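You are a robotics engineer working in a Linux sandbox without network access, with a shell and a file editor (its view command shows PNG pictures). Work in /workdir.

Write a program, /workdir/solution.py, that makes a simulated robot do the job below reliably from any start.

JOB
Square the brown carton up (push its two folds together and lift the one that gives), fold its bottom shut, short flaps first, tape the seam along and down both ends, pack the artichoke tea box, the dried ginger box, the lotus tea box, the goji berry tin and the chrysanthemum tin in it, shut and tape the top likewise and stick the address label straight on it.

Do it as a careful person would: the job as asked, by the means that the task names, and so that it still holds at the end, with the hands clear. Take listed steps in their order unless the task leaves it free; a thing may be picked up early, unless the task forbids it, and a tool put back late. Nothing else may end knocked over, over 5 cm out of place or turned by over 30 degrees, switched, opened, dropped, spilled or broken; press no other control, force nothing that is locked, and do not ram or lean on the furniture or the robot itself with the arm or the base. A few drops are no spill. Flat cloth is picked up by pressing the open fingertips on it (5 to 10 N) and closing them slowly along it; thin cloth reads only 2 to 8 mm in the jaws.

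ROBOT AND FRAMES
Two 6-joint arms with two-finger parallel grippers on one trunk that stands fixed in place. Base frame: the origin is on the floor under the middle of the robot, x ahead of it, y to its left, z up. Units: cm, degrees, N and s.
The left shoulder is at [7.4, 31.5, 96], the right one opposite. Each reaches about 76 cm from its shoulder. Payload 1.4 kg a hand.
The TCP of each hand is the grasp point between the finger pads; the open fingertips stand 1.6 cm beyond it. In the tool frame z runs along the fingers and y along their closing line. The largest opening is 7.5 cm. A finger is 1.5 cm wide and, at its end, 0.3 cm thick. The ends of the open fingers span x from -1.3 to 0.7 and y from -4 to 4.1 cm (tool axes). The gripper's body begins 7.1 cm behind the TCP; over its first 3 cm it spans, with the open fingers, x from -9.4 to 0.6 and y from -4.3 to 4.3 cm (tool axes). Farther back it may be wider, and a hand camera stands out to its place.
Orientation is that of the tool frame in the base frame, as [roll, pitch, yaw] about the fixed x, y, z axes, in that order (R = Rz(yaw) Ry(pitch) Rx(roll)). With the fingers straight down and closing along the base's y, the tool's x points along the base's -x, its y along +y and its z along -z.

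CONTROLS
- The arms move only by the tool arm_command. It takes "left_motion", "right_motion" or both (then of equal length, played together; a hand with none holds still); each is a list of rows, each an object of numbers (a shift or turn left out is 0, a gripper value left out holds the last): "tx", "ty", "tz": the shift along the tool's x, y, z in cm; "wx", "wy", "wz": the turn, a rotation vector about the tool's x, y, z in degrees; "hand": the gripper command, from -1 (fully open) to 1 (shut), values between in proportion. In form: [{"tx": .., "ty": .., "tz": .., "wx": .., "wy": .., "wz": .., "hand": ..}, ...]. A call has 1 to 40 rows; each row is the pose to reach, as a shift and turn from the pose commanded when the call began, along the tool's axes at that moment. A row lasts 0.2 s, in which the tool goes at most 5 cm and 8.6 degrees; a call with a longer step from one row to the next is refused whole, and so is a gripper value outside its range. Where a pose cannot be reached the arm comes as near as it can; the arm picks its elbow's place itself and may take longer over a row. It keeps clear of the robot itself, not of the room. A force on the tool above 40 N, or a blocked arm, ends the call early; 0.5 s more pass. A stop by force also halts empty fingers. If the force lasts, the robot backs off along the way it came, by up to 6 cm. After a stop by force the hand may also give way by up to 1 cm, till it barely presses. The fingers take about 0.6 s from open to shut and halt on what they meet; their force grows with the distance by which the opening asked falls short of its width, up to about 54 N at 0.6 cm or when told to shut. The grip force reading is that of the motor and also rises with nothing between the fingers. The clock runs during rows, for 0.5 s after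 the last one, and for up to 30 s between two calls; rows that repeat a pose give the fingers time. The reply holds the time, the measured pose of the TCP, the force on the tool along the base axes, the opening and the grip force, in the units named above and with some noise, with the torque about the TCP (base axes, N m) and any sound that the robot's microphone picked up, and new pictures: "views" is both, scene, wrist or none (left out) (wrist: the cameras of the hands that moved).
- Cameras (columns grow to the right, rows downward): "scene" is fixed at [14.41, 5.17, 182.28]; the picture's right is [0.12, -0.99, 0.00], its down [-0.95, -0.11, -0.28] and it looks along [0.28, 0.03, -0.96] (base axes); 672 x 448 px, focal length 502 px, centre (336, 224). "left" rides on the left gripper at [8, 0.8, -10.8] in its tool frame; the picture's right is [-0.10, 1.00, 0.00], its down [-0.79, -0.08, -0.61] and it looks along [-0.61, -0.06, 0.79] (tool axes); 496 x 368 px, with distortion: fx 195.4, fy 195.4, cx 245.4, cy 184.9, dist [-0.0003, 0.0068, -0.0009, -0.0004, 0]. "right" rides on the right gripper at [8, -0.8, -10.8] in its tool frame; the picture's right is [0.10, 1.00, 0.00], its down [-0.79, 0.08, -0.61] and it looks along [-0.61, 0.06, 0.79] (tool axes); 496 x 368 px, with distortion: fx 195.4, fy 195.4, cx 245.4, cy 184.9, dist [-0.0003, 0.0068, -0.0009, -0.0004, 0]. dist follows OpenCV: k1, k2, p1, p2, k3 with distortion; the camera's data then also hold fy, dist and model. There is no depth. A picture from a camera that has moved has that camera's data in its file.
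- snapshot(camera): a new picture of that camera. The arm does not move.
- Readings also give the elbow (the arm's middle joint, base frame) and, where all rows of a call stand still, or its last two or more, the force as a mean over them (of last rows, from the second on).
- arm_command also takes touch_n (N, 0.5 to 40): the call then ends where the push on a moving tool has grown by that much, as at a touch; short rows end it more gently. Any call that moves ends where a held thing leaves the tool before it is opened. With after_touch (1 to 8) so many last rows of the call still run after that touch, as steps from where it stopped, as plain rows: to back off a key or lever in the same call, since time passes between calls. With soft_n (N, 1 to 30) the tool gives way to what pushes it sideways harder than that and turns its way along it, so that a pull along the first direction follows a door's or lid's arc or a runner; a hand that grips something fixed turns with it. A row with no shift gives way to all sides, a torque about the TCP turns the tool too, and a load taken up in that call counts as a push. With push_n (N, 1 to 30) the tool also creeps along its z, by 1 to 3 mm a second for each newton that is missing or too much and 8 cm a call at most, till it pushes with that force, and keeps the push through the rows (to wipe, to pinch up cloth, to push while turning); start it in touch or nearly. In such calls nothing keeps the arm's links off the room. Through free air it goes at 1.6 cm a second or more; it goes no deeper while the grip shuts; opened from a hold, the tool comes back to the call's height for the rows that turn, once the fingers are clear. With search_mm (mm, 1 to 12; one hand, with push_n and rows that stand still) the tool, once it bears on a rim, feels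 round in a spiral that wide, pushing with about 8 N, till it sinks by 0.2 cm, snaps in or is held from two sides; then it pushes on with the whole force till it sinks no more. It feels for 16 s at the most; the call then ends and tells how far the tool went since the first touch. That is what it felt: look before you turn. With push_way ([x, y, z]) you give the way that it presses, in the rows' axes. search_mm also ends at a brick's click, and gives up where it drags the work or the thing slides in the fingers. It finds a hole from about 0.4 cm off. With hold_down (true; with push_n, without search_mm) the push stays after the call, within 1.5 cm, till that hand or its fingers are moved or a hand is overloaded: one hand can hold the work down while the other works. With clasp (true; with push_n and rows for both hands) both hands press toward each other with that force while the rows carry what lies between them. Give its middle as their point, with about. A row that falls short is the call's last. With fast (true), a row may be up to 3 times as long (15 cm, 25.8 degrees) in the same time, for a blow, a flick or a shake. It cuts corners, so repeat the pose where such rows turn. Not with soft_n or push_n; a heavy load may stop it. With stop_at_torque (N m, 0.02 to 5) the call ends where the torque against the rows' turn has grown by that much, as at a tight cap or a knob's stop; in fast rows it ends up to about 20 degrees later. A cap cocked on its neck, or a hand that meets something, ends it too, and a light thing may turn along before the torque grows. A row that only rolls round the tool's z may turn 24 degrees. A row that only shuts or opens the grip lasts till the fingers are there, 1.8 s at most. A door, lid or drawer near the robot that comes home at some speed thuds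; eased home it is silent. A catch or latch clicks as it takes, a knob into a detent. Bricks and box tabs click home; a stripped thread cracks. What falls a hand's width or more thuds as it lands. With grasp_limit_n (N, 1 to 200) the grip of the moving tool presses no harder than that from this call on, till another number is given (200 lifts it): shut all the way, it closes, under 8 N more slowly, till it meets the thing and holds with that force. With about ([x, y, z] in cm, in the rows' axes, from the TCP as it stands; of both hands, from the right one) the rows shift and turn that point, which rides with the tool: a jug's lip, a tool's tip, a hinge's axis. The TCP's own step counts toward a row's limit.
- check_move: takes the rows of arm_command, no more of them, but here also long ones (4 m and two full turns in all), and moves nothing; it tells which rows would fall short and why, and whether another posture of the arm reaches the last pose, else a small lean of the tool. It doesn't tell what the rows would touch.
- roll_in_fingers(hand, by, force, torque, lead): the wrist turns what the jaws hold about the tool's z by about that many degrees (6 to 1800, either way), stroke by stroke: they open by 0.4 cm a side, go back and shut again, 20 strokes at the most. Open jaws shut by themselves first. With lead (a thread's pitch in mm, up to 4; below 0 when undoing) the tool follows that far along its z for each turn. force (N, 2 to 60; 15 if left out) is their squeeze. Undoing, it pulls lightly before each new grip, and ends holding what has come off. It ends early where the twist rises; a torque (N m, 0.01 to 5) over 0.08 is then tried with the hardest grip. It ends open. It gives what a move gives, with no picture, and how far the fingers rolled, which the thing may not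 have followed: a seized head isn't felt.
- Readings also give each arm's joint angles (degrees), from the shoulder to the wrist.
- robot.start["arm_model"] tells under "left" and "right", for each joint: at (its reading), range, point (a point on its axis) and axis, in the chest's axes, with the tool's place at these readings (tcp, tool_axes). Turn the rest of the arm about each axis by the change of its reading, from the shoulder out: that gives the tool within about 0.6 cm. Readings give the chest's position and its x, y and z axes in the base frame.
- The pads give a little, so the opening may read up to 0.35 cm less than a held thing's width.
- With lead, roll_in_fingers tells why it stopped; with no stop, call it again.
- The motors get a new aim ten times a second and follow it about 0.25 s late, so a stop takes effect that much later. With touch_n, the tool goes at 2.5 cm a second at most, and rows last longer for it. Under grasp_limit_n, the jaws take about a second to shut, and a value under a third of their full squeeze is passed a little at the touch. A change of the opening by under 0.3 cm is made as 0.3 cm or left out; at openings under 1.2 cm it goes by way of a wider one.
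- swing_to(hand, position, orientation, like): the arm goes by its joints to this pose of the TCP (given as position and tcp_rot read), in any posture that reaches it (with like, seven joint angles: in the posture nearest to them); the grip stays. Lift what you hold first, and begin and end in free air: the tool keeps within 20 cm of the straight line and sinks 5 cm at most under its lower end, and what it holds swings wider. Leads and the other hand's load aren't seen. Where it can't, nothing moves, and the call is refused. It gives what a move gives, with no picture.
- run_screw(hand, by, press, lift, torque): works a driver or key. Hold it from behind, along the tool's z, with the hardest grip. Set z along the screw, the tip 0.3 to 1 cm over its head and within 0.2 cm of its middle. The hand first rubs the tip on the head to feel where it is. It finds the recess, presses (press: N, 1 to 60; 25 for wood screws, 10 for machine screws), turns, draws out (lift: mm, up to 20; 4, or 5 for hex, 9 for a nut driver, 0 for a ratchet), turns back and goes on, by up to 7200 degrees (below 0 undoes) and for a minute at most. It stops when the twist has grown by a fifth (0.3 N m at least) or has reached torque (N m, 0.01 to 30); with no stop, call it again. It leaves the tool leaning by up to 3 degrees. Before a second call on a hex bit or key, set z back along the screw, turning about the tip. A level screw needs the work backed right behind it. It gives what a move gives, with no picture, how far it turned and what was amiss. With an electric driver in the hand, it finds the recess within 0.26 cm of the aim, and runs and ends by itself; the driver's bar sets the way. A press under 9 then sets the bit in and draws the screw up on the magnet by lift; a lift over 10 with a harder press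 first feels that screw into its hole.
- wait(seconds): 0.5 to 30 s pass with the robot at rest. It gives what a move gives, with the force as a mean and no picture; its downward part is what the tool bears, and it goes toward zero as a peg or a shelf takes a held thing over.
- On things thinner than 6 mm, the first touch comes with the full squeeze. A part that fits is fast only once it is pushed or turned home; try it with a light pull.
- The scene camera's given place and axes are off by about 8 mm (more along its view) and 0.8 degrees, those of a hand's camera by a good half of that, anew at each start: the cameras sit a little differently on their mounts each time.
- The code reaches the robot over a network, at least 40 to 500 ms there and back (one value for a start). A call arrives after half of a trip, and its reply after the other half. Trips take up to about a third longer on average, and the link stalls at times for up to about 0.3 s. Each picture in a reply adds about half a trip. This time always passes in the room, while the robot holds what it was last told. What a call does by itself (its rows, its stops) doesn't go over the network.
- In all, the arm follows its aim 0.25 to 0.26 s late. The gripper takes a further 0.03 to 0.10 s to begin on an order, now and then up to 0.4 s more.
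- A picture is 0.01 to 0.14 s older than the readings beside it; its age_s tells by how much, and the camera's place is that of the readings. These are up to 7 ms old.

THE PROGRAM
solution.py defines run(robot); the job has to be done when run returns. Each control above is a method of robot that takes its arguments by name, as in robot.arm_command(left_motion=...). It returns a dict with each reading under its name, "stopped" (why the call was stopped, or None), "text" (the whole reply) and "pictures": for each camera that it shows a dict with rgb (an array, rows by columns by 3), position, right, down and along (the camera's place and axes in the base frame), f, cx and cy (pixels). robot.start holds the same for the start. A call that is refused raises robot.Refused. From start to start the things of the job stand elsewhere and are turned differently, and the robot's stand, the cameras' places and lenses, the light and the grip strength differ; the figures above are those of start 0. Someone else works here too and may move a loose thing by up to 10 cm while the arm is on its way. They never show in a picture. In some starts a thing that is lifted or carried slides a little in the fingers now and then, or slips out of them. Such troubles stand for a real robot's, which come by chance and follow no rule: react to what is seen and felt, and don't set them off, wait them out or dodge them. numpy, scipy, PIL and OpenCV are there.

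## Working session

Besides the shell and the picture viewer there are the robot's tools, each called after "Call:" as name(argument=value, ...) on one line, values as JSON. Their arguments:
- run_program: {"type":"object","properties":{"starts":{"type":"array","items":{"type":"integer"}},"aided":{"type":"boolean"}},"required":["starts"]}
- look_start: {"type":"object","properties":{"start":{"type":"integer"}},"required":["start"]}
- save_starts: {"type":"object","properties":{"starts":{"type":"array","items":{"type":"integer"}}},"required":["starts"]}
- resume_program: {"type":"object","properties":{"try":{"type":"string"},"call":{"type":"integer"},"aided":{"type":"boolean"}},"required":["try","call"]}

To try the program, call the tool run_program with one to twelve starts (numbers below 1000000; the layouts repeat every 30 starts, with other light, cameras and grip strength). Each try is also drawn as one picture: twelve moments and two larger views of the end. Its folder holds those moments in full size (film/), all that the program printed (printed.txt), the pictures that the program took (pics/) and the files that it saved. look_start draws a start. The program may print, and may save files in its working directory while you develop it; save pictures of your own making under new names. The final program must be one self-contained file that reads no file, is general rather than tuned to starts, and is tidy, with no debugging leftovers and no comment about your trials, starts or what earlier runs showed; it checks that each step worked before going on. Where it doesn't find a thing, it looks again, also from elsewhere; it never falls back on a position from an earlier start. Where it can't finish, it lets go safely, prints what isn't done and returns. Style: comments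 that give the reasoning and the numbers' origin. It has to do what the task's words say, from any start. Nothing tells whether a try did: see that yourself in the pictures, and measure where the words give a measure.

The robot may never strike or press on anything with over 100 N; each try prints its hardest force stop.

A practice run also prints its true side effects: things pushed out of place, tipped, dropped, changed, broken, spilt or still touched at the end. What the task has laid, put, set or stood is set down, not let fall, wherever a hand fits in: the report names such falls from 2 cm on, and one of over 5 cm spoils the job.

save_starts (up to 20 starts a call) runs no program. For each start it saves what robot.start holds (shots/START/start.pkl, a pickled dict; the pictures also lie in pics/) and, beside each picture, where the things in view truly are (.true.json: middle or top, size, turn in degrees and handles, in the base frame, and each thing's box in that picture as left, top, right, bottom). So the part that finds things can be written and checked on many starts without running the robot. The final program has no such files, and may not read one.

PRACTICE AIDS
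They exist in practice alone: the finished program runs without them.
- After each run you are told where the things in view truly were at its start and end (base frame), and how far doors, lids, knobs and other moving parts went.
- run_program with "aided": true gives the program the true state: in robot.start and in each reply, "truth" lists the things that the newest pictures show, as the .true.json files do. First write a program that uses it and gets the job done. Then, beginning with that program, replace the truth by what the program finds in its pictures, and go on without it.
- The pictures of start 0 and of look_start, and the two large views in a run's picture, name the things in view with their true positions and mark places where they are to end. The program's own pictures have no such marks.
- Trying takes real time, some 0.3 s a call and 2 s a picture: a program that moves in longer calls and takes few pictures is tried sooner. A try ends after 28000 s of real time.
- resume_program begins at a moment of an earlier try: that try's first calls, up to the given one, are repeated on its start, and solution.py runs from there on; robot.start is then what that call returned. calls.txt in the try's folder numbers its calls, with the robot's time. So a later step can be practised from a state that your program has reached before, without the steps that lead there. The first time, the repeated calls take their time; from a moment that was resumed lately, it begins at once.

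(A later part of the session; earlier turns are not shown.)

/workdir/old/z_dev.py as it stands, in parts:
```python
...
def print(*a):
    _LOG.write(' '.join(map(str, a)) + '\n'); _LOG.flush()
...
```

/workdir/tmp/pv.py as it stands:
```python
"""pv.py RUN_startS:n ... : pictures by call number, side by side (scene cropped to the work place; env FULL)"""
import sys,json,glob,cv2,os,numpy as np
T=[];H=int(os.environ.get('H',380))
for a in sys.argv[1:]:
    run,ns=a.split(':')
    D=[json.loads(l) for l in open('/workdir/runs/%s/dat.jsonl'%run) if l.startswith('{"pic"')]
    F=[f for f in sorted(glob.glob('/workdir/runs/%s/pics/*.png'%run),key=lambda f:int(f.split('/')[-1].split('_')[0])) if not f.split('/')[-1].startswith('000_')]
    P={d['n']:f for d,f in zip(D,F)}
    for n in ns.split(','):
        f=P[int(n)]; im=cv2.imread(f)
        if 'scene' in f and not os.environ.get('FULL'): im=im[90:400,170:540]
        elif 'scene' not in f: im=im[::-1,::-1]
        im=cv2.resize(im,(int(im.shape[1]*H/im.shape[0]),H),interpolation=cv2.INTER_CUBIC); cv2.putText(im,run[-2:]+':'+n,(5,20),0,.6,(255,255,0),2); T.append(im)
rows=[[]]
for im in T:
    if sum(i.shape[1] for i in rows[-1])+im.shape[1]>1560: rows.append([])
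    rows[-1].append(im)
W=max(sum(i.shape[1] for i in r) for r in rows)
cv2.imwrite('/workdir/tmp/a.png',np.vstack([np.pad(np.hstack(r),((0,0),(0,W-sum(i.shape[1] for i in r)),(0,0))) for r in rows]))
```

```bash
cd /workdir; sed -n 330,640p src/g_job.py
```

```text
        if start == FLAT:  # the folds are 3 mm thin, so the fingertips take their height from the table
            arms.try_move(**beside(left, right, 2, -0.9), speed=4)
            left, right = (vec(*fold[:2], tip[2]) for fold, tip in zip((left, right), tips_at()))
            show(self, 'landed', f1(left), f1(right))  #D
            if left[2] > LEFT_FOLD[2] + 0.7 or right[2] > RIGHT_FOLD[2] + 0.8 + 0.7 * sin(pitch):
                return back_off()
            arms.try_move(**both(left, right, FLAT, 3, 2), speed=5)
            arms.try_move(**both(left, right, FLAT, 6), speed=5)
            left, right = tips_at()
            show(self, 'touch', f1(left), f1(right))  #D
            for shear, push in ((10, 10), (11, force), (20, 0.7 * force), (35, 8)):
                arms.try_move(**both(left, right, shear, push, push * sin(shear) / 2.5), speed=6, rest=2 if shear < 20 else 0)
                nearer = norm(left - right) - norm(np.subtract(*tips_at()))
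                show(self, 'th%d' % shear, 'span %.2f' % nearer)  #D
                if nearer > 3:  # a finger has slipped over its fold
                    break
            if not 0.9 < nearer < 3:  # the folds come 1.7 cm nearer if it has opened this far
                arms.try_move(**both(left, right, FLAT, 2), speed=8)
                return back_off()
        else:
            arms.try_move(**beside(left, right, 2, 0), speed=4)
            arms.try_move(**both(left, right, start, 3), speed=4)
        rising = [both(left, right, *stage) for stage in ((35, 8, 1.8), (55, 5.6, 3.6), (75, 4.8, 4.2), (90, 4.5, 4.6)) if stage[0] >= min(start, 90)]
        arms.try_move(**{s: [poses[s] for poses in rising] for s in SIDES}, speed=8)
        self.overbend(floor, left, right)

    def overbend(self, floor, left, right):
        """With a fingertip at each fold of the squared carton; left and right are where they met the flat one."""
        arms = self.arms
        floor, _ = self.best_place(self.ease_to_overbend, floor)
        arms.try_move(left=floor @ at_left_fold(left, 5.5, 1), right=floor @ at_right_fold(right, 90, 3.5, 4.6), speed=6, spin=10)
        show(self, 'shift')  #D

        def leaning(shear, onward, inward):
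            return floor @ at_right_fold(right, shear, onward * sin(shear) + inward * cos(shear), inward * sin(shear) - onward * cos(shear))

        # From here the right hand's own weight on the wall keeps the carton from sliding.
        arms.try_move(left=floor @ at_left_fold(left, 2, 1), right=leaning(100, 2.5, 7), speed=6)
        arms.move(left=[floor @ at_left_fold(left + [0, 1, 1]), floor @ at_left_fold(left + [0, 4, 9])], speed=12)
        self.world.carton = Carton(floor @ Pose(-WIDE / 2 * cos(100) * Y), shear=100)
        arms.travel(left=REST['left'])
        arms.try_move(right=[leaning(shear, 2.5, inward) for shear, inward in ((112, 5), (125, 4), (135, 3.5))], speed=8)
        show(self, 'over')  #D
        arms.wait(8)  # the creases give a little more with time
        arms.move(right=[floor @ at_right_fold(right, shear, 0, down) for shear, down in ((125, 3), (112, 2), (100, 1.5), (90, 1))]
                  + [floor @ at_right_fold(right + [0, -4, 4], 90)], speed=8)
        self.world.carton = Carton(floor, shear=90)
        self.see(others=self.maybe)

    # ------------------------------------------------------------ turning the carton

    def ease_to_work(self, places, upright):
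        """For all that is done to the standing carton."""
        carton = Carton(Pose(), lying=False, shear=90)
        carton.flaps['lower', 'near'] = 90 * upright
        rim, shut, gun = carton.rim, hand_balls(0), np.vstack([hand_balls(2.2), np.c_[GUN_GRIP.inv() @ GUN_BALLS[:, :3], GUN_BALLS[:, 3]]])
        edge = rim.inv() @ Pose(-(WIDE / 2 + CARD) * X)
        over, ahead = hanging(rim.p[2])
        stood = [edge @ lifting(90, 87, along, reach=rim.p[2]) + X for along in (4.5, 9.5)] + [edge @ lifting(over, 87, reach=rim.p[2]) + (ahead, 0, 3)]
        taping = [(gun_over(*station[:3]) @ GUN_GRIP).pushing(GUN_WEIGHT * Z) for station in (*TAPE_RIGHT[1:3], *TAPE_LEFT[2:4], TAPE_LEFT[6], TAPE_LEFT[-2])]
        hands = [('left', shut, [folding_short('left', 0, off=2), holding_short(9.5), holding_near(), rolling('left', 40), rolling('right', 0, 4)]),
                 ('right', shut, [folding_short('right', 0, off=2), rolling('near', 0, 4), rolling('near', 60), rolling('far', 0, 4), rolling('far', 60),
                                  pressing('near'), pressing('far'), bracing('top', 3), bracing('left', 3)] + stood)]
        if upright:
            hands.append(('left', shut, [packing(slot, up) for slot in SLOTS['box'] + SLOTS['tin'] for up in (0, 5, OVER_FLAPS)]))
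        else:
            hands += [(s, shut, [rim.inv() @ laying_down(Pose(), Pose())[0] @ clasping(s, off=2)]) for s in SIDES]
        swept = np.vstack([carton.points(), beads((-10.5, -11, 3), (-10.5, 11, 3), 0, 5), beads((10, -11, 10), (10, 11, 10), 0, 5)])  # as it swings
        corners = [(-8.5, -4, 0), (0, -12, 0), (8.5, -12, 0)]  # the nearest corner may stand over the table's edge
        with_gun = self.ease_at(places, [('left', gun, [rim @ p for p in taping])], swept, without=['tape gun', *(GOODS if upright else ())])
        others = self.ease_at(places, [(s, b, [rim @ p for p in poses]) for s, b, poses in hands], swept, corners)
        # At the right end the arms come near each other. The robot judges that by their aims, and wants 4.7 cm between these balls.
        bodies = [self.arms.chain[s].body(self.arms.chain[s].solve(self.arms.aims(s, [place @ rim @ pose for place in places])), balls)
                  for s, balls, pose in (('left', shut, taping[1]), ('right', shut, bracing('right', 0, 10)))]
        return np.min([with_gun, others, gap_between(*bodies) - 4.7], axis=0)

    def stand_bottom_up(self):
        self.stand_up(False)

    def stand_upright(self):
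        self.stand_up(True)

    def stand_up(self, upright):
        """Lift the lying carton by its upper flap till it hangs, and set it down on its far end."""
        if not self.carton.lying:
            return
        if abs(self.carton.shear - 90) > 12:
            self.square()
        arms = self.arms
        place = self.site = self.best_place(lambda places: self.ease_to_work(places, upright), spot(42, 1, -37), (2, 2, 4))[0]
        beyond = HIGH / 2 + (CARD / 2 if upright else FLAP)
        reach = beyond + HIGH / 2
        self.approach(dict(right=5), left=REST['left'], right=self.carton.place @ Pose(beyond * X) @ lifting(0, 0, 10.5, 30, reach) + 2 * Z)
        self.maybe = [self.carton.copy(), self.carton.copy(place=place @ Pose(-(WIDE / 2 + beyond) * X)), self.carton.copy(place=place, lying=False)]
        start, end = self.carton.place @ Pose(beyond * X), place @ Pose(-(WIDE / 2 + CARD - 0.6) * X)
        arms.move(right=start @ lifting(0, 0, 4.3, 30, reach), speed=8)
        arms.move(right=start @ lifting(0, 15, 4.3, 30, reach), opening=dict(right=2), speed=8)
        arms.move(right=start @ lifting(0, 30, reach=reach), opening=dict(right=0), rest=3)
        show(self, 'pinch')  #D
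        if not 0.1 < arms.width('right') < 0.8:
            raise Trouble('the flap is not between the fingers')
        arms.try_move(right=self.way_up(start, end, reach), speed=10, spin=(40, 40, 40, 40, 20), rest=3)
        show(self, 'hang', 'red tape gun')  #D
        arms.try_move(right=[(end @ lifting(tilt, 87, reach=reach)).pushing(-1.5 * Z) for tilt in (73, 81, 90)], speed=8)
        show(self, 'down')  #D
        arms.try_move(right=end @ lifting(90, 87, reach=reach), opening=dict(right=2.5), rest=3)
        arms.move(right=end @ lifting(90, 87, 9.5, reach=reach), speed=10)
        self.carton.place, self.carton.lying = place, False
        self.see(others=self.maybe)
        if self.carton.lying:
            raise Trouble('the carton has not stood up')

    def way_up(self, start, end, reach):
        """While it tilts, its far edge drags on the table. Dragged sideways it would shear, so as much
        of that as the arm's reach allows is left for when it hangs. start and end are places of that edge."""
        def ease(places):
            sideways = [abs(start.toward(place, 0.5).R[:, 1] @ (place.p - start.p)) for place in places]
            return np.minimum(self.ease_at(places, [('right', hand_balls(0), [tilting[-1], hung + 3 * X])], shape), 1) - 0.15 * np.array(sideways)

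        (over, ahead), shares = hanging(reach), (0.33, 0.66, 1)
        tilting = [lifting(over * share, 30 + 57 * share, reach=reach) for share in shares]
        hung, top = tilting[-1] + 2.7 * Z, math.hypot(reach, WIDE) * Z
        tilted = Pose(R=turn(over * Y)) @ start.inv() @ self.carton.place
        swung = Pose(top + (3, 0, 2.7), turn((75 - over) * Y)) @ Pose(-top) @ tilted
        shape = np.vstack([self.carton.copy(place=place).points() for place in (tilted, swung)])
        clear, _ = self.best_place(ease, end @ Pose((ahead - 3) * X))
        note('  clear', f1((start.toward(clear, .5).R.T @ (clear.p - start.p))[:2]), 'was', f1((start.toward(end, .5).R.T @ (end @ ((ahead - 3) * X) - start.p))[:2]))  #D
        return [start.toward(clear, share) @ pose for share, pose in zip(shares, tilting)] + [clear @ (hung + 3 * X), end @ (hung + ahead * X)]

    def ease_to_lay(self, start, ends):
        edge, reach = Pose((HIGH + CARD) / 2 * X), HIGH + CARD / 2
        ways = [laying_down(start, end) for end in ends]
        hands = [(s, hand_balls(0), [[point @ clasping(s) for point in way] + [way[-1] @ clasping(s, off=2)] for way in ways]) for s in SIDES]
        lying = self.carton.copy(place=Pose())
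        lying.turn_over()
        lift = [('right', hand_balls(5), [edge @ lifting(0, 0, along, 30, reach) for along in (4.3, 10.5)])]
        feet = [(-HIGH / 2 - FLAP, y, 0) for y in (-8, 8)]
        return np.minimum(self.ease(hands), self.ease_at(ends, lift, lying.points(), feet))

    def lay_down(self):
        """Clasp the ends, lift, tip it away and let it down. The hands cannot turn all the way
        with it, so for the last third it stands on its edge and turns between them."""
        if self.carton.lying:
            return
        arms, start = self.arms, self.carton.place
        end, _ = self.best_place(lambda ends: self.ease_to_lay(start, ends), spot(start.p[0] + 6, start.p[1] - 5, -18))
        self.approach(SHUT, **{s: laying_down(start, end)[0] @ clasping(s, off=2.5) for s in SIDES})
        way, lying = laying_down(self.carton.place, end), self.carton.copy(place=end)
        lying.turn_over()
        self.maybe = [self.carton.copy(), self.carton.copy(place=end @ Pose(-15 * X)), lying.copy()]
        arms.try_move(**{s: [way[0] @ clasping(s, off=0.5), way[0] @ clasping(s, 2), way[0] @ clasping(s, 10.5)] for s in SIDES}, speed=4, rest=2)
        show(self, 'clasp')  #D
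        arms.try_move(**{s: [point @ clasping(s, 10.5) for point in way[1:]] for s in SIDES}, speed=7, spin=25)
        film(self); show(self, 'laid')  #D
        arms.move(**{s: [way[-1] @ clasping(s), way[-1] @ clasping(s, off=2.5)] for s in SIDES}, speed=5)
        self.world.carton = lying
        arms.move(**{s: [way[-1] @ clasping(s, off=3) + up * Z for up in (0, 5)] for s in SIDES}, speed=10)
        self.see(others=self.maybe)
        if not self.carton.lying:
            raise Trouble('the carton has not tipped over')

    # ------------------------------------------------------------ folding

    def flap(self, wall):
        return self.carton.flaps['upper', wall]

    def fold_shut(self):
        """Ends with the right hand holding both long flaps down."""
        self.taped = False
        if min(self.flap('left'), self.flap('right')) < 50 and max(self.flap('near'), self.flap('far')) < 18:
            self.fold_short_flaps()
        self.fold_long_flaps()

    def pinch(self, side, wall):
        """From over a flap's edge."""
        self.arms.move(**{side: [self.carton.rim_at(wall) @ rolling(wall, self.flap(wall), back) for back in (4, 0)]}, speed=7)
        if not 0.1 < self.arms.grip(side, 0) < 0.8:
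            raise Trouble('the %s flap is not between the fingers' % wall)
        show(self, 'pinched')  #D

    def roll(self, side, wall, angle, force=0):
        """Turn a pinched flap in. At the end the hand takes up so much of its spring."""
        poses = [rolling(wall, a, force=-3 * Z) for a in np.linspace(self.flap(wall), angle, 5)[1:]]
        if force:
            poses[-1] = rolling(wall, angle, force=-force * flap_normal(wall, angle))
        self.arms.try_move(**{side: [self.carton.rim_at(wall) @ pose for pose in poses]}, speed=6, spin=24)
        self.carton.set_flaps(angle, wall)
        show(self, 'rolled ' + wall)  #D

    def lag(self, side):
        """How far a fingertip has stayed behind, in the carton's axes."""
        return (self.arms.tip(side) - self.arms.goal[side] @ TIP) @ self.carton.rim.R

    def over_short(self, wall):
        self.approach(dict(left=4, right=0), left=self.carton.rim_at(wall) @ rolling(wall, self.flap(wall), 5), right=REST['right'])

    def let_short_go(self, wall, rim, angle):
        self.arms.grip('left', 2.5)
        self.arms.move(left=rim @ rolling(wall, angle, 4.5), speed=10)

    def crease(self, wall):
        self.over_short(wall)
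        self.pinch('left', wall)
        self.carton.place = self.site  # the flap is a handle by which to put it back where there is most room
        rim = self.carton.rim_at(wall)
        self.arms.try_move(left=rim @ rolling(wall, self.flap(wall)), speed=5, spin=15)
        self.roll('left', wall, 40)
        self.arms.move(left=[rim @ rolling(wall, angle) for angle in (31, 22)], speed=8, spin=30)
        self.let_short_go(wall, rim, 22)
        self.carton.set_flaps(18, wall)

    def true_up(self):
        """Open at both ends, the carton keeps any shear that it gets, and at 4 degrees the short flaps
        catch on the long ones. Its left end is moved across, which turns the long walls about the right end."""
        for _ in range(3):
            self.over_short('left')
            askew, angle = 90 - self.carton.shear, self.flap('left')
            if abs(askew) < 1.5:
                return
            self.pinch('left', 'left')
            across = (LONG * sin(askew) + 0.5 * np.sign(askew)) * X  # the flap and the arm give by 0.5 cm first
            rim = self.carton.rim_at('left') @ Pose(across)
            self.arms.try_move(left=rim @ rolling('left', angle), speed=4)
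            self.let_short_go('left', rim, angle)
            self.world.carton = self.carton.copy(place=self.carton.place @ Pose(LONG * sin(askew) / 2 * X, turn(-askew * Z)), shear=90)

    def fold_short_flaps(self):
        """Crease each in the fingers: pushed, a new crease shoves the light carton away. Then push both
        at once, so that the pushes cancel, and well past flat: they spring back by two fifths."""
        arms = self.arms
        for wall in ('right', 'left'):
            if self.flap(wall) < 11:
                self.crease(wall)
        if not self.carton.shut and self.flap('left') < 42:
            self.true_up()
        self.approach(SHUT, **{s: self.carton.rim @ folding_short(s, self.flap(s), off=3.5) for s in SIDES})
        rim, angle, force = self.carton.rim, {s: self.flap(s) for s in SIDES}, dict.fromkeys(SIDES, 4.0)
        arms.move(**{s: [rim @ folding_short(s, angle[s], off=off) for off in (1.2, -0.2)] for s in SIDES}, speed=5)
        for stage in (45, 85, 126):
            for _ in range(3):
                ways = {s: np.linspace(angle[s], max(angle[s], stage), 3)[1:] for s in SIDES}
                arms.try_move(**{s: [rim @ folding_short(s, a, force[s]) for a in ways[s]] for s in SIDES}, speed=7)
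                angle = {s: ways[s][-1] for s in SIDES}
                lags = {s: self.lag(s) @ flap_normal(s, angle[s]) for s in SIDES}
                force = {s: float(np.clip(force[s] + 1.3 * lags[s], 2, 10)) for s in SIDES}  # the arms give 1 cm to 1.3 N
                show(self, 'short%d' % stage, f1(force.values()))  #D
                if max(norm(self.lag(s)) for s in SIDES) > 2.5:
                    raise Trouble('a short flap jams')
                if max(lags.values()) < 0.7:
                    break
        arms.move(**{s: [rim @ folding_short(s, 100, force[s] / 2), rim @ folding_short(s, 70), rim @ folding_short(s, 60, off=2),
                         rim @ folding_short(s, 60, off=2) + 6 * Z] for s in SIDES}, speed=10)
        self.carton.set_flaps(66, 'left', 'right')

    def fold_long_flaps(self):
        """A long flap jams on short flaps that stand up, so the left hand holds those down
        until the near flap lies on them, and then the near flap until the far one is down too."""
        arms, force = self.arms, 6.5
        if self.flap('near') < 36:
            self.approach(dict(left=7.5, right=4), SIDES, left=self.carton.rim @ holding_short(10), right=self.carton.rim @ rolling('near', self.flap('near'), 5))
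            if min(self.flap('left'), self.flap('right')) < 45:
                raise Trouble('a short flap has not folded')
            rim = self.carton.rim
            arms.try_move(left=[rim @ holding_short(4), rim @ holding_short(0, 2.5)], speed=7)
            self.pinch('right', 'near')
            self.roll('right', 'near', 40)
            film(self)  #D
            arms.move(left=[rim @ holding_short(2), rim @ holding_short(7)], speed=12)
            self.turn_down('near', force)
        else:
            self.approach(dict(left=0, right=BOTH), left=self.carton.rim @ holding_near(12), right=self.carton.rim @ pressing('near', self.flap('near')) + 5 * Z)
            rim = self.carton.rim
        force = self.press_home('near', force)
        arms.move(left=[rim @ holding_near(5), rim @ holding_near(1.5)], opening=dict(left=0), speed=12)
        arms.try_move(left=[rim @ holding_near(), rim @ holding_near(0, force + 1)], speed=5)
        far = self.flap('far')
        arms.move(right=[rim @ pressing('near'), rim @ pressing('near') + 9 * Z,
                         rim @ (rolling('far', far, 5) if far < 36 else pressing('far', far) + 4 * Z)], opening=dict(right=4 if far < 36 else BOTH), speed=12)
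        self.carton.set_flaps(90, 'left', 'right', 'near')
        self.see(scan=['near'])
        if self.flap('near') < 72:
            raise Trouble('the near flap has come up again')
        if far < 36:
            self.pinch('right', 'far')
            self.turn_down('far', force)
        self.press_home('far', force)
        arms.try_move(left=[rim @ holding_near(), rim @ holding_near(8)], right=self.carton.rim @ pressing('far', 90, 11), speed=8)
        self.carton.set_flaps(90, *OUT)
        self.see(scan=['near', 'far'])
        if min(self.flap('near'), self.flap('far')) < 72:
            raise Trouble('the long flaps are not held down')
        self.carton.set_flaps(90, *OUT)
        self.flaps_held = True

    def turn_down(self, wall, force):
        """The hand cannot turn all the way with a pinched flap. From 60 degrees on a push no longer shoves
        the carton, so there it opens and turns back, which brings the inner finger out from under the flap."""
        self.roll('right', wall, 60, 0.8 * force)
        for angle, hand, opening in ((60, 32, 1.8), (66, 0, BOTH)):
            self.arms.try_move(right=self.carton.rim @ rolling(wall, angle, 0, -force * flap_normal(wall, angle), hand, opening), opening=dict(right=opening))
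        self.carton.set_flaps(66, wall)
        film(self); show(self, 'unrolled')  #D

    def press_home(self, wall, force):
        """Gives the force that it took."""
        start = self.flap(wall)
        way = [(angle, np.interp(angle, (46, 66), (0.3, 1))) for angle in np.linspace(start, 90, 4)]
        for _ in range(3):
            self.arms.try_move(right=[self.carton.rim @ pressing(wall, angle, share * force) for angle, share in way], speed=6)
            lag, way = self.lag('right')[2], way[-1:]
            show(self, wall + '90', '%.1f' % force)  #D
```

```bash
cd /workdir; sed -n 640,910p src/g_job.py; cat src/z_run.py
```

```text
            show(self, wall + '90', '%.1f' % force)  #D
            if lag < 0.4:
                break
            force = min(force + 0.8 + 1.3 * lag, 11)
        if abs(lag) > 1.2:  # it jams, or the finger has slipped off
            raise Trouble('the %s flap does not go down' % wall)
        return force

    # ------------------------------------------------------------ taping

    def take_gun(self):
        arms = self.arms
        self.reach_for('tape gun', 'left', 5, lambda: [GUN_GRIP + up * Z for up in (9, 4.5, 0)])
        if abs(arms.grip('left', 0, grasp_limit_n=200) - GRIPPED['tape gun']) > 0.5:
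            arms.grip('left', 5)
            raise Trouble('the tape gun is not between the fingers')
        self.hold('tape gun', 'left', GUN_GRIP, GUN_BALLS)
        arms.load['left'] = GUN_WEIGHT * Z, GUN_GRIP.inv() @ GUN_BALANCE
        self.eyes.doubt('left arm', (0, 0.7, 0.7, 0.7, 0.3, 0.3))  # the load bends the arm beyond what the motors feel
        arms.move(left=arms.goal['left'] + 9 * Z, speed=10)

    def with_gun(self, y, z, lean, onward=0, down=0):
        """The left hand's pose for a place of the roller, however the gun sits in the fingers."""
        gun = self.world.places['tape gun']
        return self.carton.rim @ (gun_over(y, z, lean) @ gun.inv()).pushing((0, onward, -down), gun.p)

    def gun_aloft(self, y, z, lean):
        return self.carton.rim @ aloft(self.carton.rim.inv() @ self.with_gun(y, z, lean))

    def roller(self):
        return self.carton.rim.inv() @ self.eyes.place('tape gun').p

    def bring_gun(self, opening=None, **goals):
        was = self.world.places['tape gun']
        self.approach(opening, **goals)
        self.check_held('tape gun')
        found = self.eyes.look_at_held('tape gun', was)
        show_look(self, 'tape gun')  #D
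        far, round_ = (self.world.places['tape gun'] @ GUN_GRIP).gap(Pose())
        if not found or far > 3 or round_ > 15:
            raise Trouble('the tape gun has slid in the fingers')

    def tape(self):
        """A short piece holds the flaps, so that the right hand can get out of the way of the whole strip."""
        if not self.flaps_held and not self.taped:
            self.fold_shut()
        if self.flaps_held or not self.check_tape():
            self.take_gun()
            if self.flaps_held:
                self.tack()
            self.lay_strip()
            self.put_back('tape gun')
            if not self.check_tape():
                raise Trouble('the tape does not cover the seam and both ends')

    def check_flaps(self):
        """The long flaps come up together, and the pictures may show it of only one."""
        self.taped = min(self.flap('near'), self.flap('far')) > 72
        self.carton.set_flaps(90, *OUT)
        if not self.taped:
            raise Trouble('the tape does not hold the flaps')

    def too_low(self):
        """By how much the roller is lower than the joints tell; for when it bears on the top."""
        return np.clip(self.roller()[2] - TOP, -1, 2)

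    def tack(self):
        arms, gun = self.arms, self.with_gun
        self.bring_gun(left=self.gun_aloft(2, TOP + 4, 15))
        arms.try_move(left=[gun(2, TOP + 3, 15), gun(2, TOP + 0.2, 15), gun(2, TOP + 0.5, 15, 0, 5)], speed=(8, 4, 4), rest=2)
        top = TOP + self.too_low()
        arms.try_move(left=[gun(9, top, 18, 1, 5), gun(9.4, top + 1, 18), gun(9.4, top + 13, 20), self.gun_aloft(9.4, TOP + 4, 20)],
                      speed=(4, 4, 8, 14))  # the tape tears on the blade once 12 cm hang free
        arms.move(right=[self.carton.rim @ pressing('far') + up * Z for up in (0, 5)], speed=5)
        self.flaps_held = False
        self.see(scan=['near', 'far'])
        self.check_flaps()

    def run_gun(self, stations, raised=0):
        poses = [self.with_gun(y, z + raised, lean, onward, down) for y, z, lean, onward, down, _ in stations]
        last = [self.gun_aloft(END - 2, TOP + 4, 25)] * (stations is TAPE_LEFT)
        return self.arms.try_move(left=poses + last, speed=[station[-1] for station in stations] + [16] * len(last))

    def brace(self, before, stretch):
        way = [bracing(before), bracing(before, 1.5)] if before else []
        way += [bracing(stretch, 1.2), bracing(stretch, -0.3), bracing(stretch, 0, 10)]
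        self.arms.move(right=[self.carton.rim @ pose for pose in way], speed=7)

    def lay_strip(self):
        """The first two stretches end with the roller on the top, which then bears the gun."""
        arms, before, raised = self.arms, None, 0
        self.bring_gun(dict(right=0), left=self.gun_aloft(-3, TOP + 4, 12), right=self.carton.rim @ bracing('right', 3))
        for stretch, stations in dict(right=TAPE_RIGHT, top=TAPE_TOP, left=TAPE_LEFT).items():
            self.brace(before, stretch)
            done, before = self.run_gun(stations, raised), stretch
            show(self, 'ran ' + stretch, f1(self.roller()))  #D
            self.check_held('tape gun')
            _, y, z = self.roller()
            if not done or z < TOP - 1.8 or y < stations[-1][0] - 1.2 and stretch != 'left':  # it may catch on a corner
                arms.try_move(left=[arms.pose('left') + 12 * Z, self.gun_aloft(0, TOP + 6, 20)], speed=10)  # tears the tape off
                raise Trouble('the roller has left its way')
            raised = raised or self.too_low()
        arms.move(right=[self.carton.rim @ bracing('left', up) for up in (0, 3)], speed=8)

    def check_tape(self):
        """In turn each hand looks at its end wall; the scene camera sees the top past one or the other."""
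        top, tails = np.array([(x, y, CARD / 2) for x in (-0.8, 0.8) for y in range(-10, 11, 2)]), []
        seam = np.full(len(top), np.nan)
        for side in ('right', 'left'):
            wall, rim = OUT[side] * (LONG / 2 + CARD), self.carton.rim
            self.approach(SHUT, ['near', 'far'], **{**REST, side: self.viewpoint(side, rim @ (wall - 2 * Z), rim.R @ OUT[side])})
            self.check_flaps()
            rim = self.carton.rim
            aside, tail = rim.R @ (4.8 * X), wall + [(x, 0, -z) for x in (-0.6, 0.6) for z in (1, 2, 3)]
            seam = np.fmax(seam, self.eyes.tint(rim @ top, aside, Z))
            tails.append(self.eyes.tint(rim @ tail, aside, rim.R @ OUT[side]))
            note('  tail', side, digits(self.eyes.tint(rim @ (wall + [(0, 0, -z) for z in np.arange(0.5, 8, 0.5)]), aside, rim.R @ OUT[side])))  #D
        note('tape', *map(digits, (seam, *tails[::-1])))  #D
        return all((tint < 0.1).mean() < 0.15 for tint in (seam, *tails))  # tape gives 0.3, and half of that where it glares

    # ------------------------------------------------------------ packing

    def pack_next(self):
        """The nearest first, as the hand reaches over its place for the others."""
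        shoulder, self.taped = self.arms.chain['left'].points[0], False
        name = min((name for name in GOODS if name not in self.packed), key=lambda name: norm(self.world.places[name].p - shoulder))
        if not self.in_carton(name):
            self.put_in(name, SLOTS['box' if GOODS[name] is BOX else 'tin'][sum(GOODS[other] is GOODS[name] for other in self.packed)])
        self.packed.append(name)
        if len(self.packed) == len(GOODS):  # from here on they are hidden
            self.world.places = {name: place for name, place in self.world.places.items() if name not in GOODS}

    def way_to(self, name, pitch):
        """Across a box or a tin, from the easiest side. Far out the hand comes a little askew, which
        the box follows as the fingers shut, and leans toward it. Farther still, it is drawn nearer first."""
        place, size, chain = self.world.places[name], GOODS[name], self.arms.chain['left']
        yaws = np.add.outer((0, 180), (-20, -10, 0, 10, 20)).ravel() if size is BOX else range(0, 360, 15)
        ways = np.array([(yaw, lean) for yaw in yaws for lean in range(-20, 21, 5)])
        upright = Pose(R=tool(0, pitch)) @ Pose(PAD * (pitch == 0) * X)
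        steps = [upright @ Pose(-7 * Z) + 3 * Z, upright + 4.5 * Z, upright]  # the camera looks along the fingers
        leads = [[Pose(GRIP_UP * Z, turn(yaw * Z) @ turn(lean * X)) @ step for step in steps] for yaw, lean in ways]
        eases = self.ease_to_reach(name, [lead + [lead[-1] + 7 * Z] for lead in leads], size[1] + 1.6)
        pick = int(np.argmax(np.minimum(eases, 1.5) - 0.04 * abs(ways[:, 1]) - 0.015 * abs(wrap(ways[:, 0], 180)) * (size is BOX)))
        note('grasp', name, ways[pick], 'ease %.1f' % eases[pick])  #D
        if chain.solve([place @ pose for pose in leads[pick]])[:, 2].min() > chain.low[2] + 3:  # the elbow still has some bend
            return leads[pick]
        self.draw_nearer(name)
        return self.way_to(name, pitch)

    def ease_to_reach(self, name, ways, opening):
        poses = [self.world.places[name] @ pose for way in ways for pose in way]
        blocks = self.world.room(without=[name]) + list(self.carton.plates().values())
        return self.arms.ease('left', poses, blocks, hand_balls(opening)).reshape(len(ways), -1).min(1)

    def way_to_hook(self, name):
        place = self.world.places[name]
        away = Pose(R=place.R.T @ turn(heading(place.p - self.arms.chain['left'].points[0]) * Z))
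        ways = [[away @ hooking(pitch, spin, *step) for step in ((5, 8), (0, 3.5), (0, 0), (DRAWN, 0))] for pitch in (45, 50, 55, 60) for spin in (90, -90)]
        eases = self.ease_to_reach(name, ways, 0)
        note('hook', name, eases.round(1))  #D
        return ways[int(np.argmax(np.minimum(eases, 1)))][:3]

    def draw_nearer(self, name):
        hook = self.reach_for(name, 'left', 0, lambda: self.way_to_hook(name))
        place = self.world.places[name]
        pull = DRAWN * unit((self.arms.chain['left'].points[0] - place.p) * (1, 1, 0))
        self.arms.try_move(left=[place @ hook + shift for shift in (pull, 0.9 * pull, 0.9 * pull + 5 * Z)], speed=6)
        show(self, 'drawn', name)  #D
        self.world.places[name] = place + 0.9 * pull
        self.seek(name)
        if (self.world.places[name].p - place.p) @ pull < DRAWN ** 2 / 3:
            raise Trouble('the %s is out of reach' % name)

    def in_carton(self, name):
        x, y, z = self.carton.rim.inv() @ self.world.places[name].p
        return name in GOODS and abs(x) < WIDE / 2 and abs(y) < LONG / 2 and z < 0

    def put_in(self, name, slot):
        arms = self.arms
        arms.travel(right=REST['right'])
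        grip = self.reach_for(name, 'left', 7.2, lambda: self.way_to(name, slot[2]))
        width = arms.grip('left', 0, grasp_limit_n=12)
        if not 3.6 < width < 6.2:
            arms.grip('left', 7.2, grasp_limit_n=200)
            raise Trouble('the %s is not between the fingers' % name)
        show(self, 'grip', name)  #D
        self.hold(name, 'left', grip, beads(*np.outer((-1, 1), X) * (GOODS[name][0] - GRIPPED[name]) / 2, 2.9, 2))
        arms.try_move(left=arms.goal['left'] + 7 * Z, speed=10)
        self.check_held(name)
        self.approach(left=self.carton.rim @ packing(slot, OVER_FLAPS))
        self.check_held(name)
        rim = self.carton.rim
        arms.try_move(left=[rim @ packing(slot, up) for up in (OVER_FLAPS - 1, 11, 5)], speed=10)
        film(self); show(self, 'in', name)  #D
        arms.try_move(left=rim @ packing(slot, -0.4), speed=5, rest=1)
        show(self, 'set', name)  #D
        set_down = arms.width('left') > GRIPPED[name] - 1
        self.release(name, rim @ Pose([slot[0], slot[1], FLOOR + BOX[2] / 2], turn(90 * Z)))
        arms.grip('left', max(arms.width('left'), GRIPPED[name]) + 0.8, grasp_limit_n=200)
        arms.try_move(left=[rim @ packing(slot, up) for up in (5, 11, OVER_FLAPS)], speed=12)
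        seen_inside = self.eyes.look_at(name, 'scene', 'left', within=5) and self.in_carton(name)
        show_look(self, name); show(self, 'out', name)  #D
        if not set_down and not seen_inside:  # it is dark in there, so the fingers' word is enough
            self.seek(name)
            raise Trouble('the %s has slipped out' % name)

    # ------------------------------------------------------------ the label

    def way_to_label(self):
        blocks = self.world.room(without=['address label', 'label feeder']) + list(self.carton.plates().values())
        poses = [self.world.places['address label'] @ (grip + shift) for grip in LABEL_GRIPS for shift in (0 * X, -4 * X, 8 * Z - 4 * X)]
        eases = self.arms.ease('right', poses, blocks, hand_balls(3)).reshape(-1, 3).min(1)
        note('grasp label', int(np.argmax(np.minimum(eases, 1.5))), 'ease %.1f' % eases.max())  #D
        return [LABEL_GRIPS[int(np.argmax(np.minimum(eases, 1.5)))] - back * X for back in (4.5, 2, 0)]

    def take_label(self):
        arms, name = self.arms, 'address label'
        arms.travel(left=REST['left'])
        grip = self.label_grip = self.reach_for(name, 'right', 3.5, self.way_to_label)
        label = self.world.places[name]
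        arms.grip('right', 0)
        show(self, 'label', name)  #D
        arms.try_move(right=[label @ (grip + shift) for shift in ((-0.5, 0, 1.5), (-2, 0, 5), (-4, 0, 9))], speed=5)
        self.hold(name, 'right', tilted(grip, 102), np.vstack([beads((-4, y, 0), (4.5, y, 0), 2, 3) for y in (-2, 2)]))  # it droops by 12 degrees
        self.eyes.doubt(name, (0.5, 0.5, 0.5, 8, 0, 3))
        show(self, 'peeled', name)  #D
        self.eyes.take('scene', 'right')
        bare = self.eyes.shows('dark', label @ np.array([(x, y, 0) for x in (1, 3, 5) for y in (-2.5, 0, 2.5)]), Z)
        note('feeder', bare.round(1))  #D
        if (bare > 0.5).sum() < 3 <= (bare < 0.5).sum():
            self.release(name, label)
            raise Trouble('the label is still on the feeder')

    def stick_label(self):
        """The label clings to the lower finger, so the left hand holds it down while that one draws out."""
        arms, name = self.arms, 'address label'
        if name not in self.world.holder:
            self.take_label()
        grip = self.label_grip
        self.approach(dict(left=0), left=self.carton.rim @ smoothing(9, 0, 7), right=self.carton.rim @ labelling(grip, 10))
        rim = self.carton.rim
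        show(self, 'over', name)  #D
        arms.try_move(right=[rim @ labelling(grip, up) for up in (4, 2, 1, 0)], speed=5)
        film(self, 'scene', 'left'); show(self, 'down', name)  #D
        arms.try_move(left=[rim @ smoothing(3, 0, 3), rim @ smoothing(3, 0), rim @ smoothing(3, 0, 0, 6)], speed=6, rest=2)
        show(self, 'held', name)  #D
        arms.try_move(right=rim @ labelling(grip, 0.5), opening=dict(right=1.2), rest=2)
        arms.try_move(right=[rim @ Pose(shift) @ labelling(grip, 0.5) for shift in ((0, -3, 0.2), (0, -6, 1.5), (0, -8, 6))], speed=4)
        self.release(name, rim @ LABEL_PLACE)
        arms.try_move(left=[rim @ smoothing(3, 0), rim @ smoothing(3, 0, 4)], speed=8)
        film(self, 'scene', 'left', 'right'); show(self, 'free', name)  #D

    def smooth_label(self):
        """By dabs: a rubbing fingertip would drag the carton along."""
        arms, name = self.arms, 'address label'
        self.approach(SHUT, left=self.carton.rim @ smoothing(3, 0, 5), right=REST['right'])
        rim = self.carton.rim
        arms.move(left=[rim @ smoothing(*dab, up, force) for dab in DABS for up, force in ((1.2, 0), (0, 6), (0, 6), (1.2, 0))], speed=8)
        show(self, 'smoothed', name)  #D
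        arms.move(left=rim @ smoothing(0, 0, 8))
        self.approach(**REST)
        self.world.places[name] = self.carton.rim @ LABEL_PLACE
        found = self.eyes.look_at(name, *CAMERAS, within=5)
        show_look(self, name)  #D
        off, crooked = (self.carton.rim @ LABEL_PLACE).gap(self.world.places[name])
        note('label off %.1f crooked %.1f' % (off, crooked), found)  #D
        if not found or off > 3 or crooked > 8:
            raise Trouble('the label does not lie straight on the carton')


def run(robot):
    job = Job(robot)
    steps = job.steps()
    for done, (_, step) in enumerate(steps):
        try:
            job.attempt(step)
        except Trouble as trouble:
            job.give_up()
            print('Stopped, as %s. Not done: %s.' % (trouble, ', '.join(dict.fromkeys(name for name, _ in steps[done:]))))
            return
    print('The carton is packed, taped and labelled.')
```

```bash
cd /workdir; FULL=1 H=450 python3 tmp/pv.py 039_start93:3,4,5,68,69,70; python3 - <<'E'
import json
D=[json.loads(l) for l in open('/workdir/runs/039_start93/dat.jsonl') if l.startswith('{"pic"')]
print([(d['pic'][0],d['n']) for d in D])
E
```

```text
[('s', 3), ('l', 4), ('r', 5), ('s', 8), ('l', 9), ('r', 10), ('s', 11), ('s', 14), ('l', 15), ('r', 16), ('s', 18), ('l', 19), ('r', 20), ('s', 21), ('s', 24), ('l', 25), ('r', 26), ('s', 28), ('l', 29), ('r', 30), ('s', 34), ('l', 35), ('r', 36), ('s', 38), ('l', 39), ('r', 40), ('s', 44), ('l', 45), ('r', 46), ('s', 48), ('l', 49), ('r', 50), ('s', 54), ('l', 55), ('r', 56), ('s', 58), ('l', 59), ('r', 60), ('s', 64), ('l', 65), ('r', 66), ('s', 68), ('l', 69), ('r', 70), ('s', 71), ('s', 75), ('l', 76), ('r', 77), ('s', 79), ('l', 80), ('r', 81), ('s', 85), ('l', 86), ('r', 87), ('s', 89), ('l', 90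), ('r', 91), ('s', 92), ('s', 95), ('l', 96), ('r', 97), ('s', 99), ('l', 100), ('r', 101), ('s', 102)]
```

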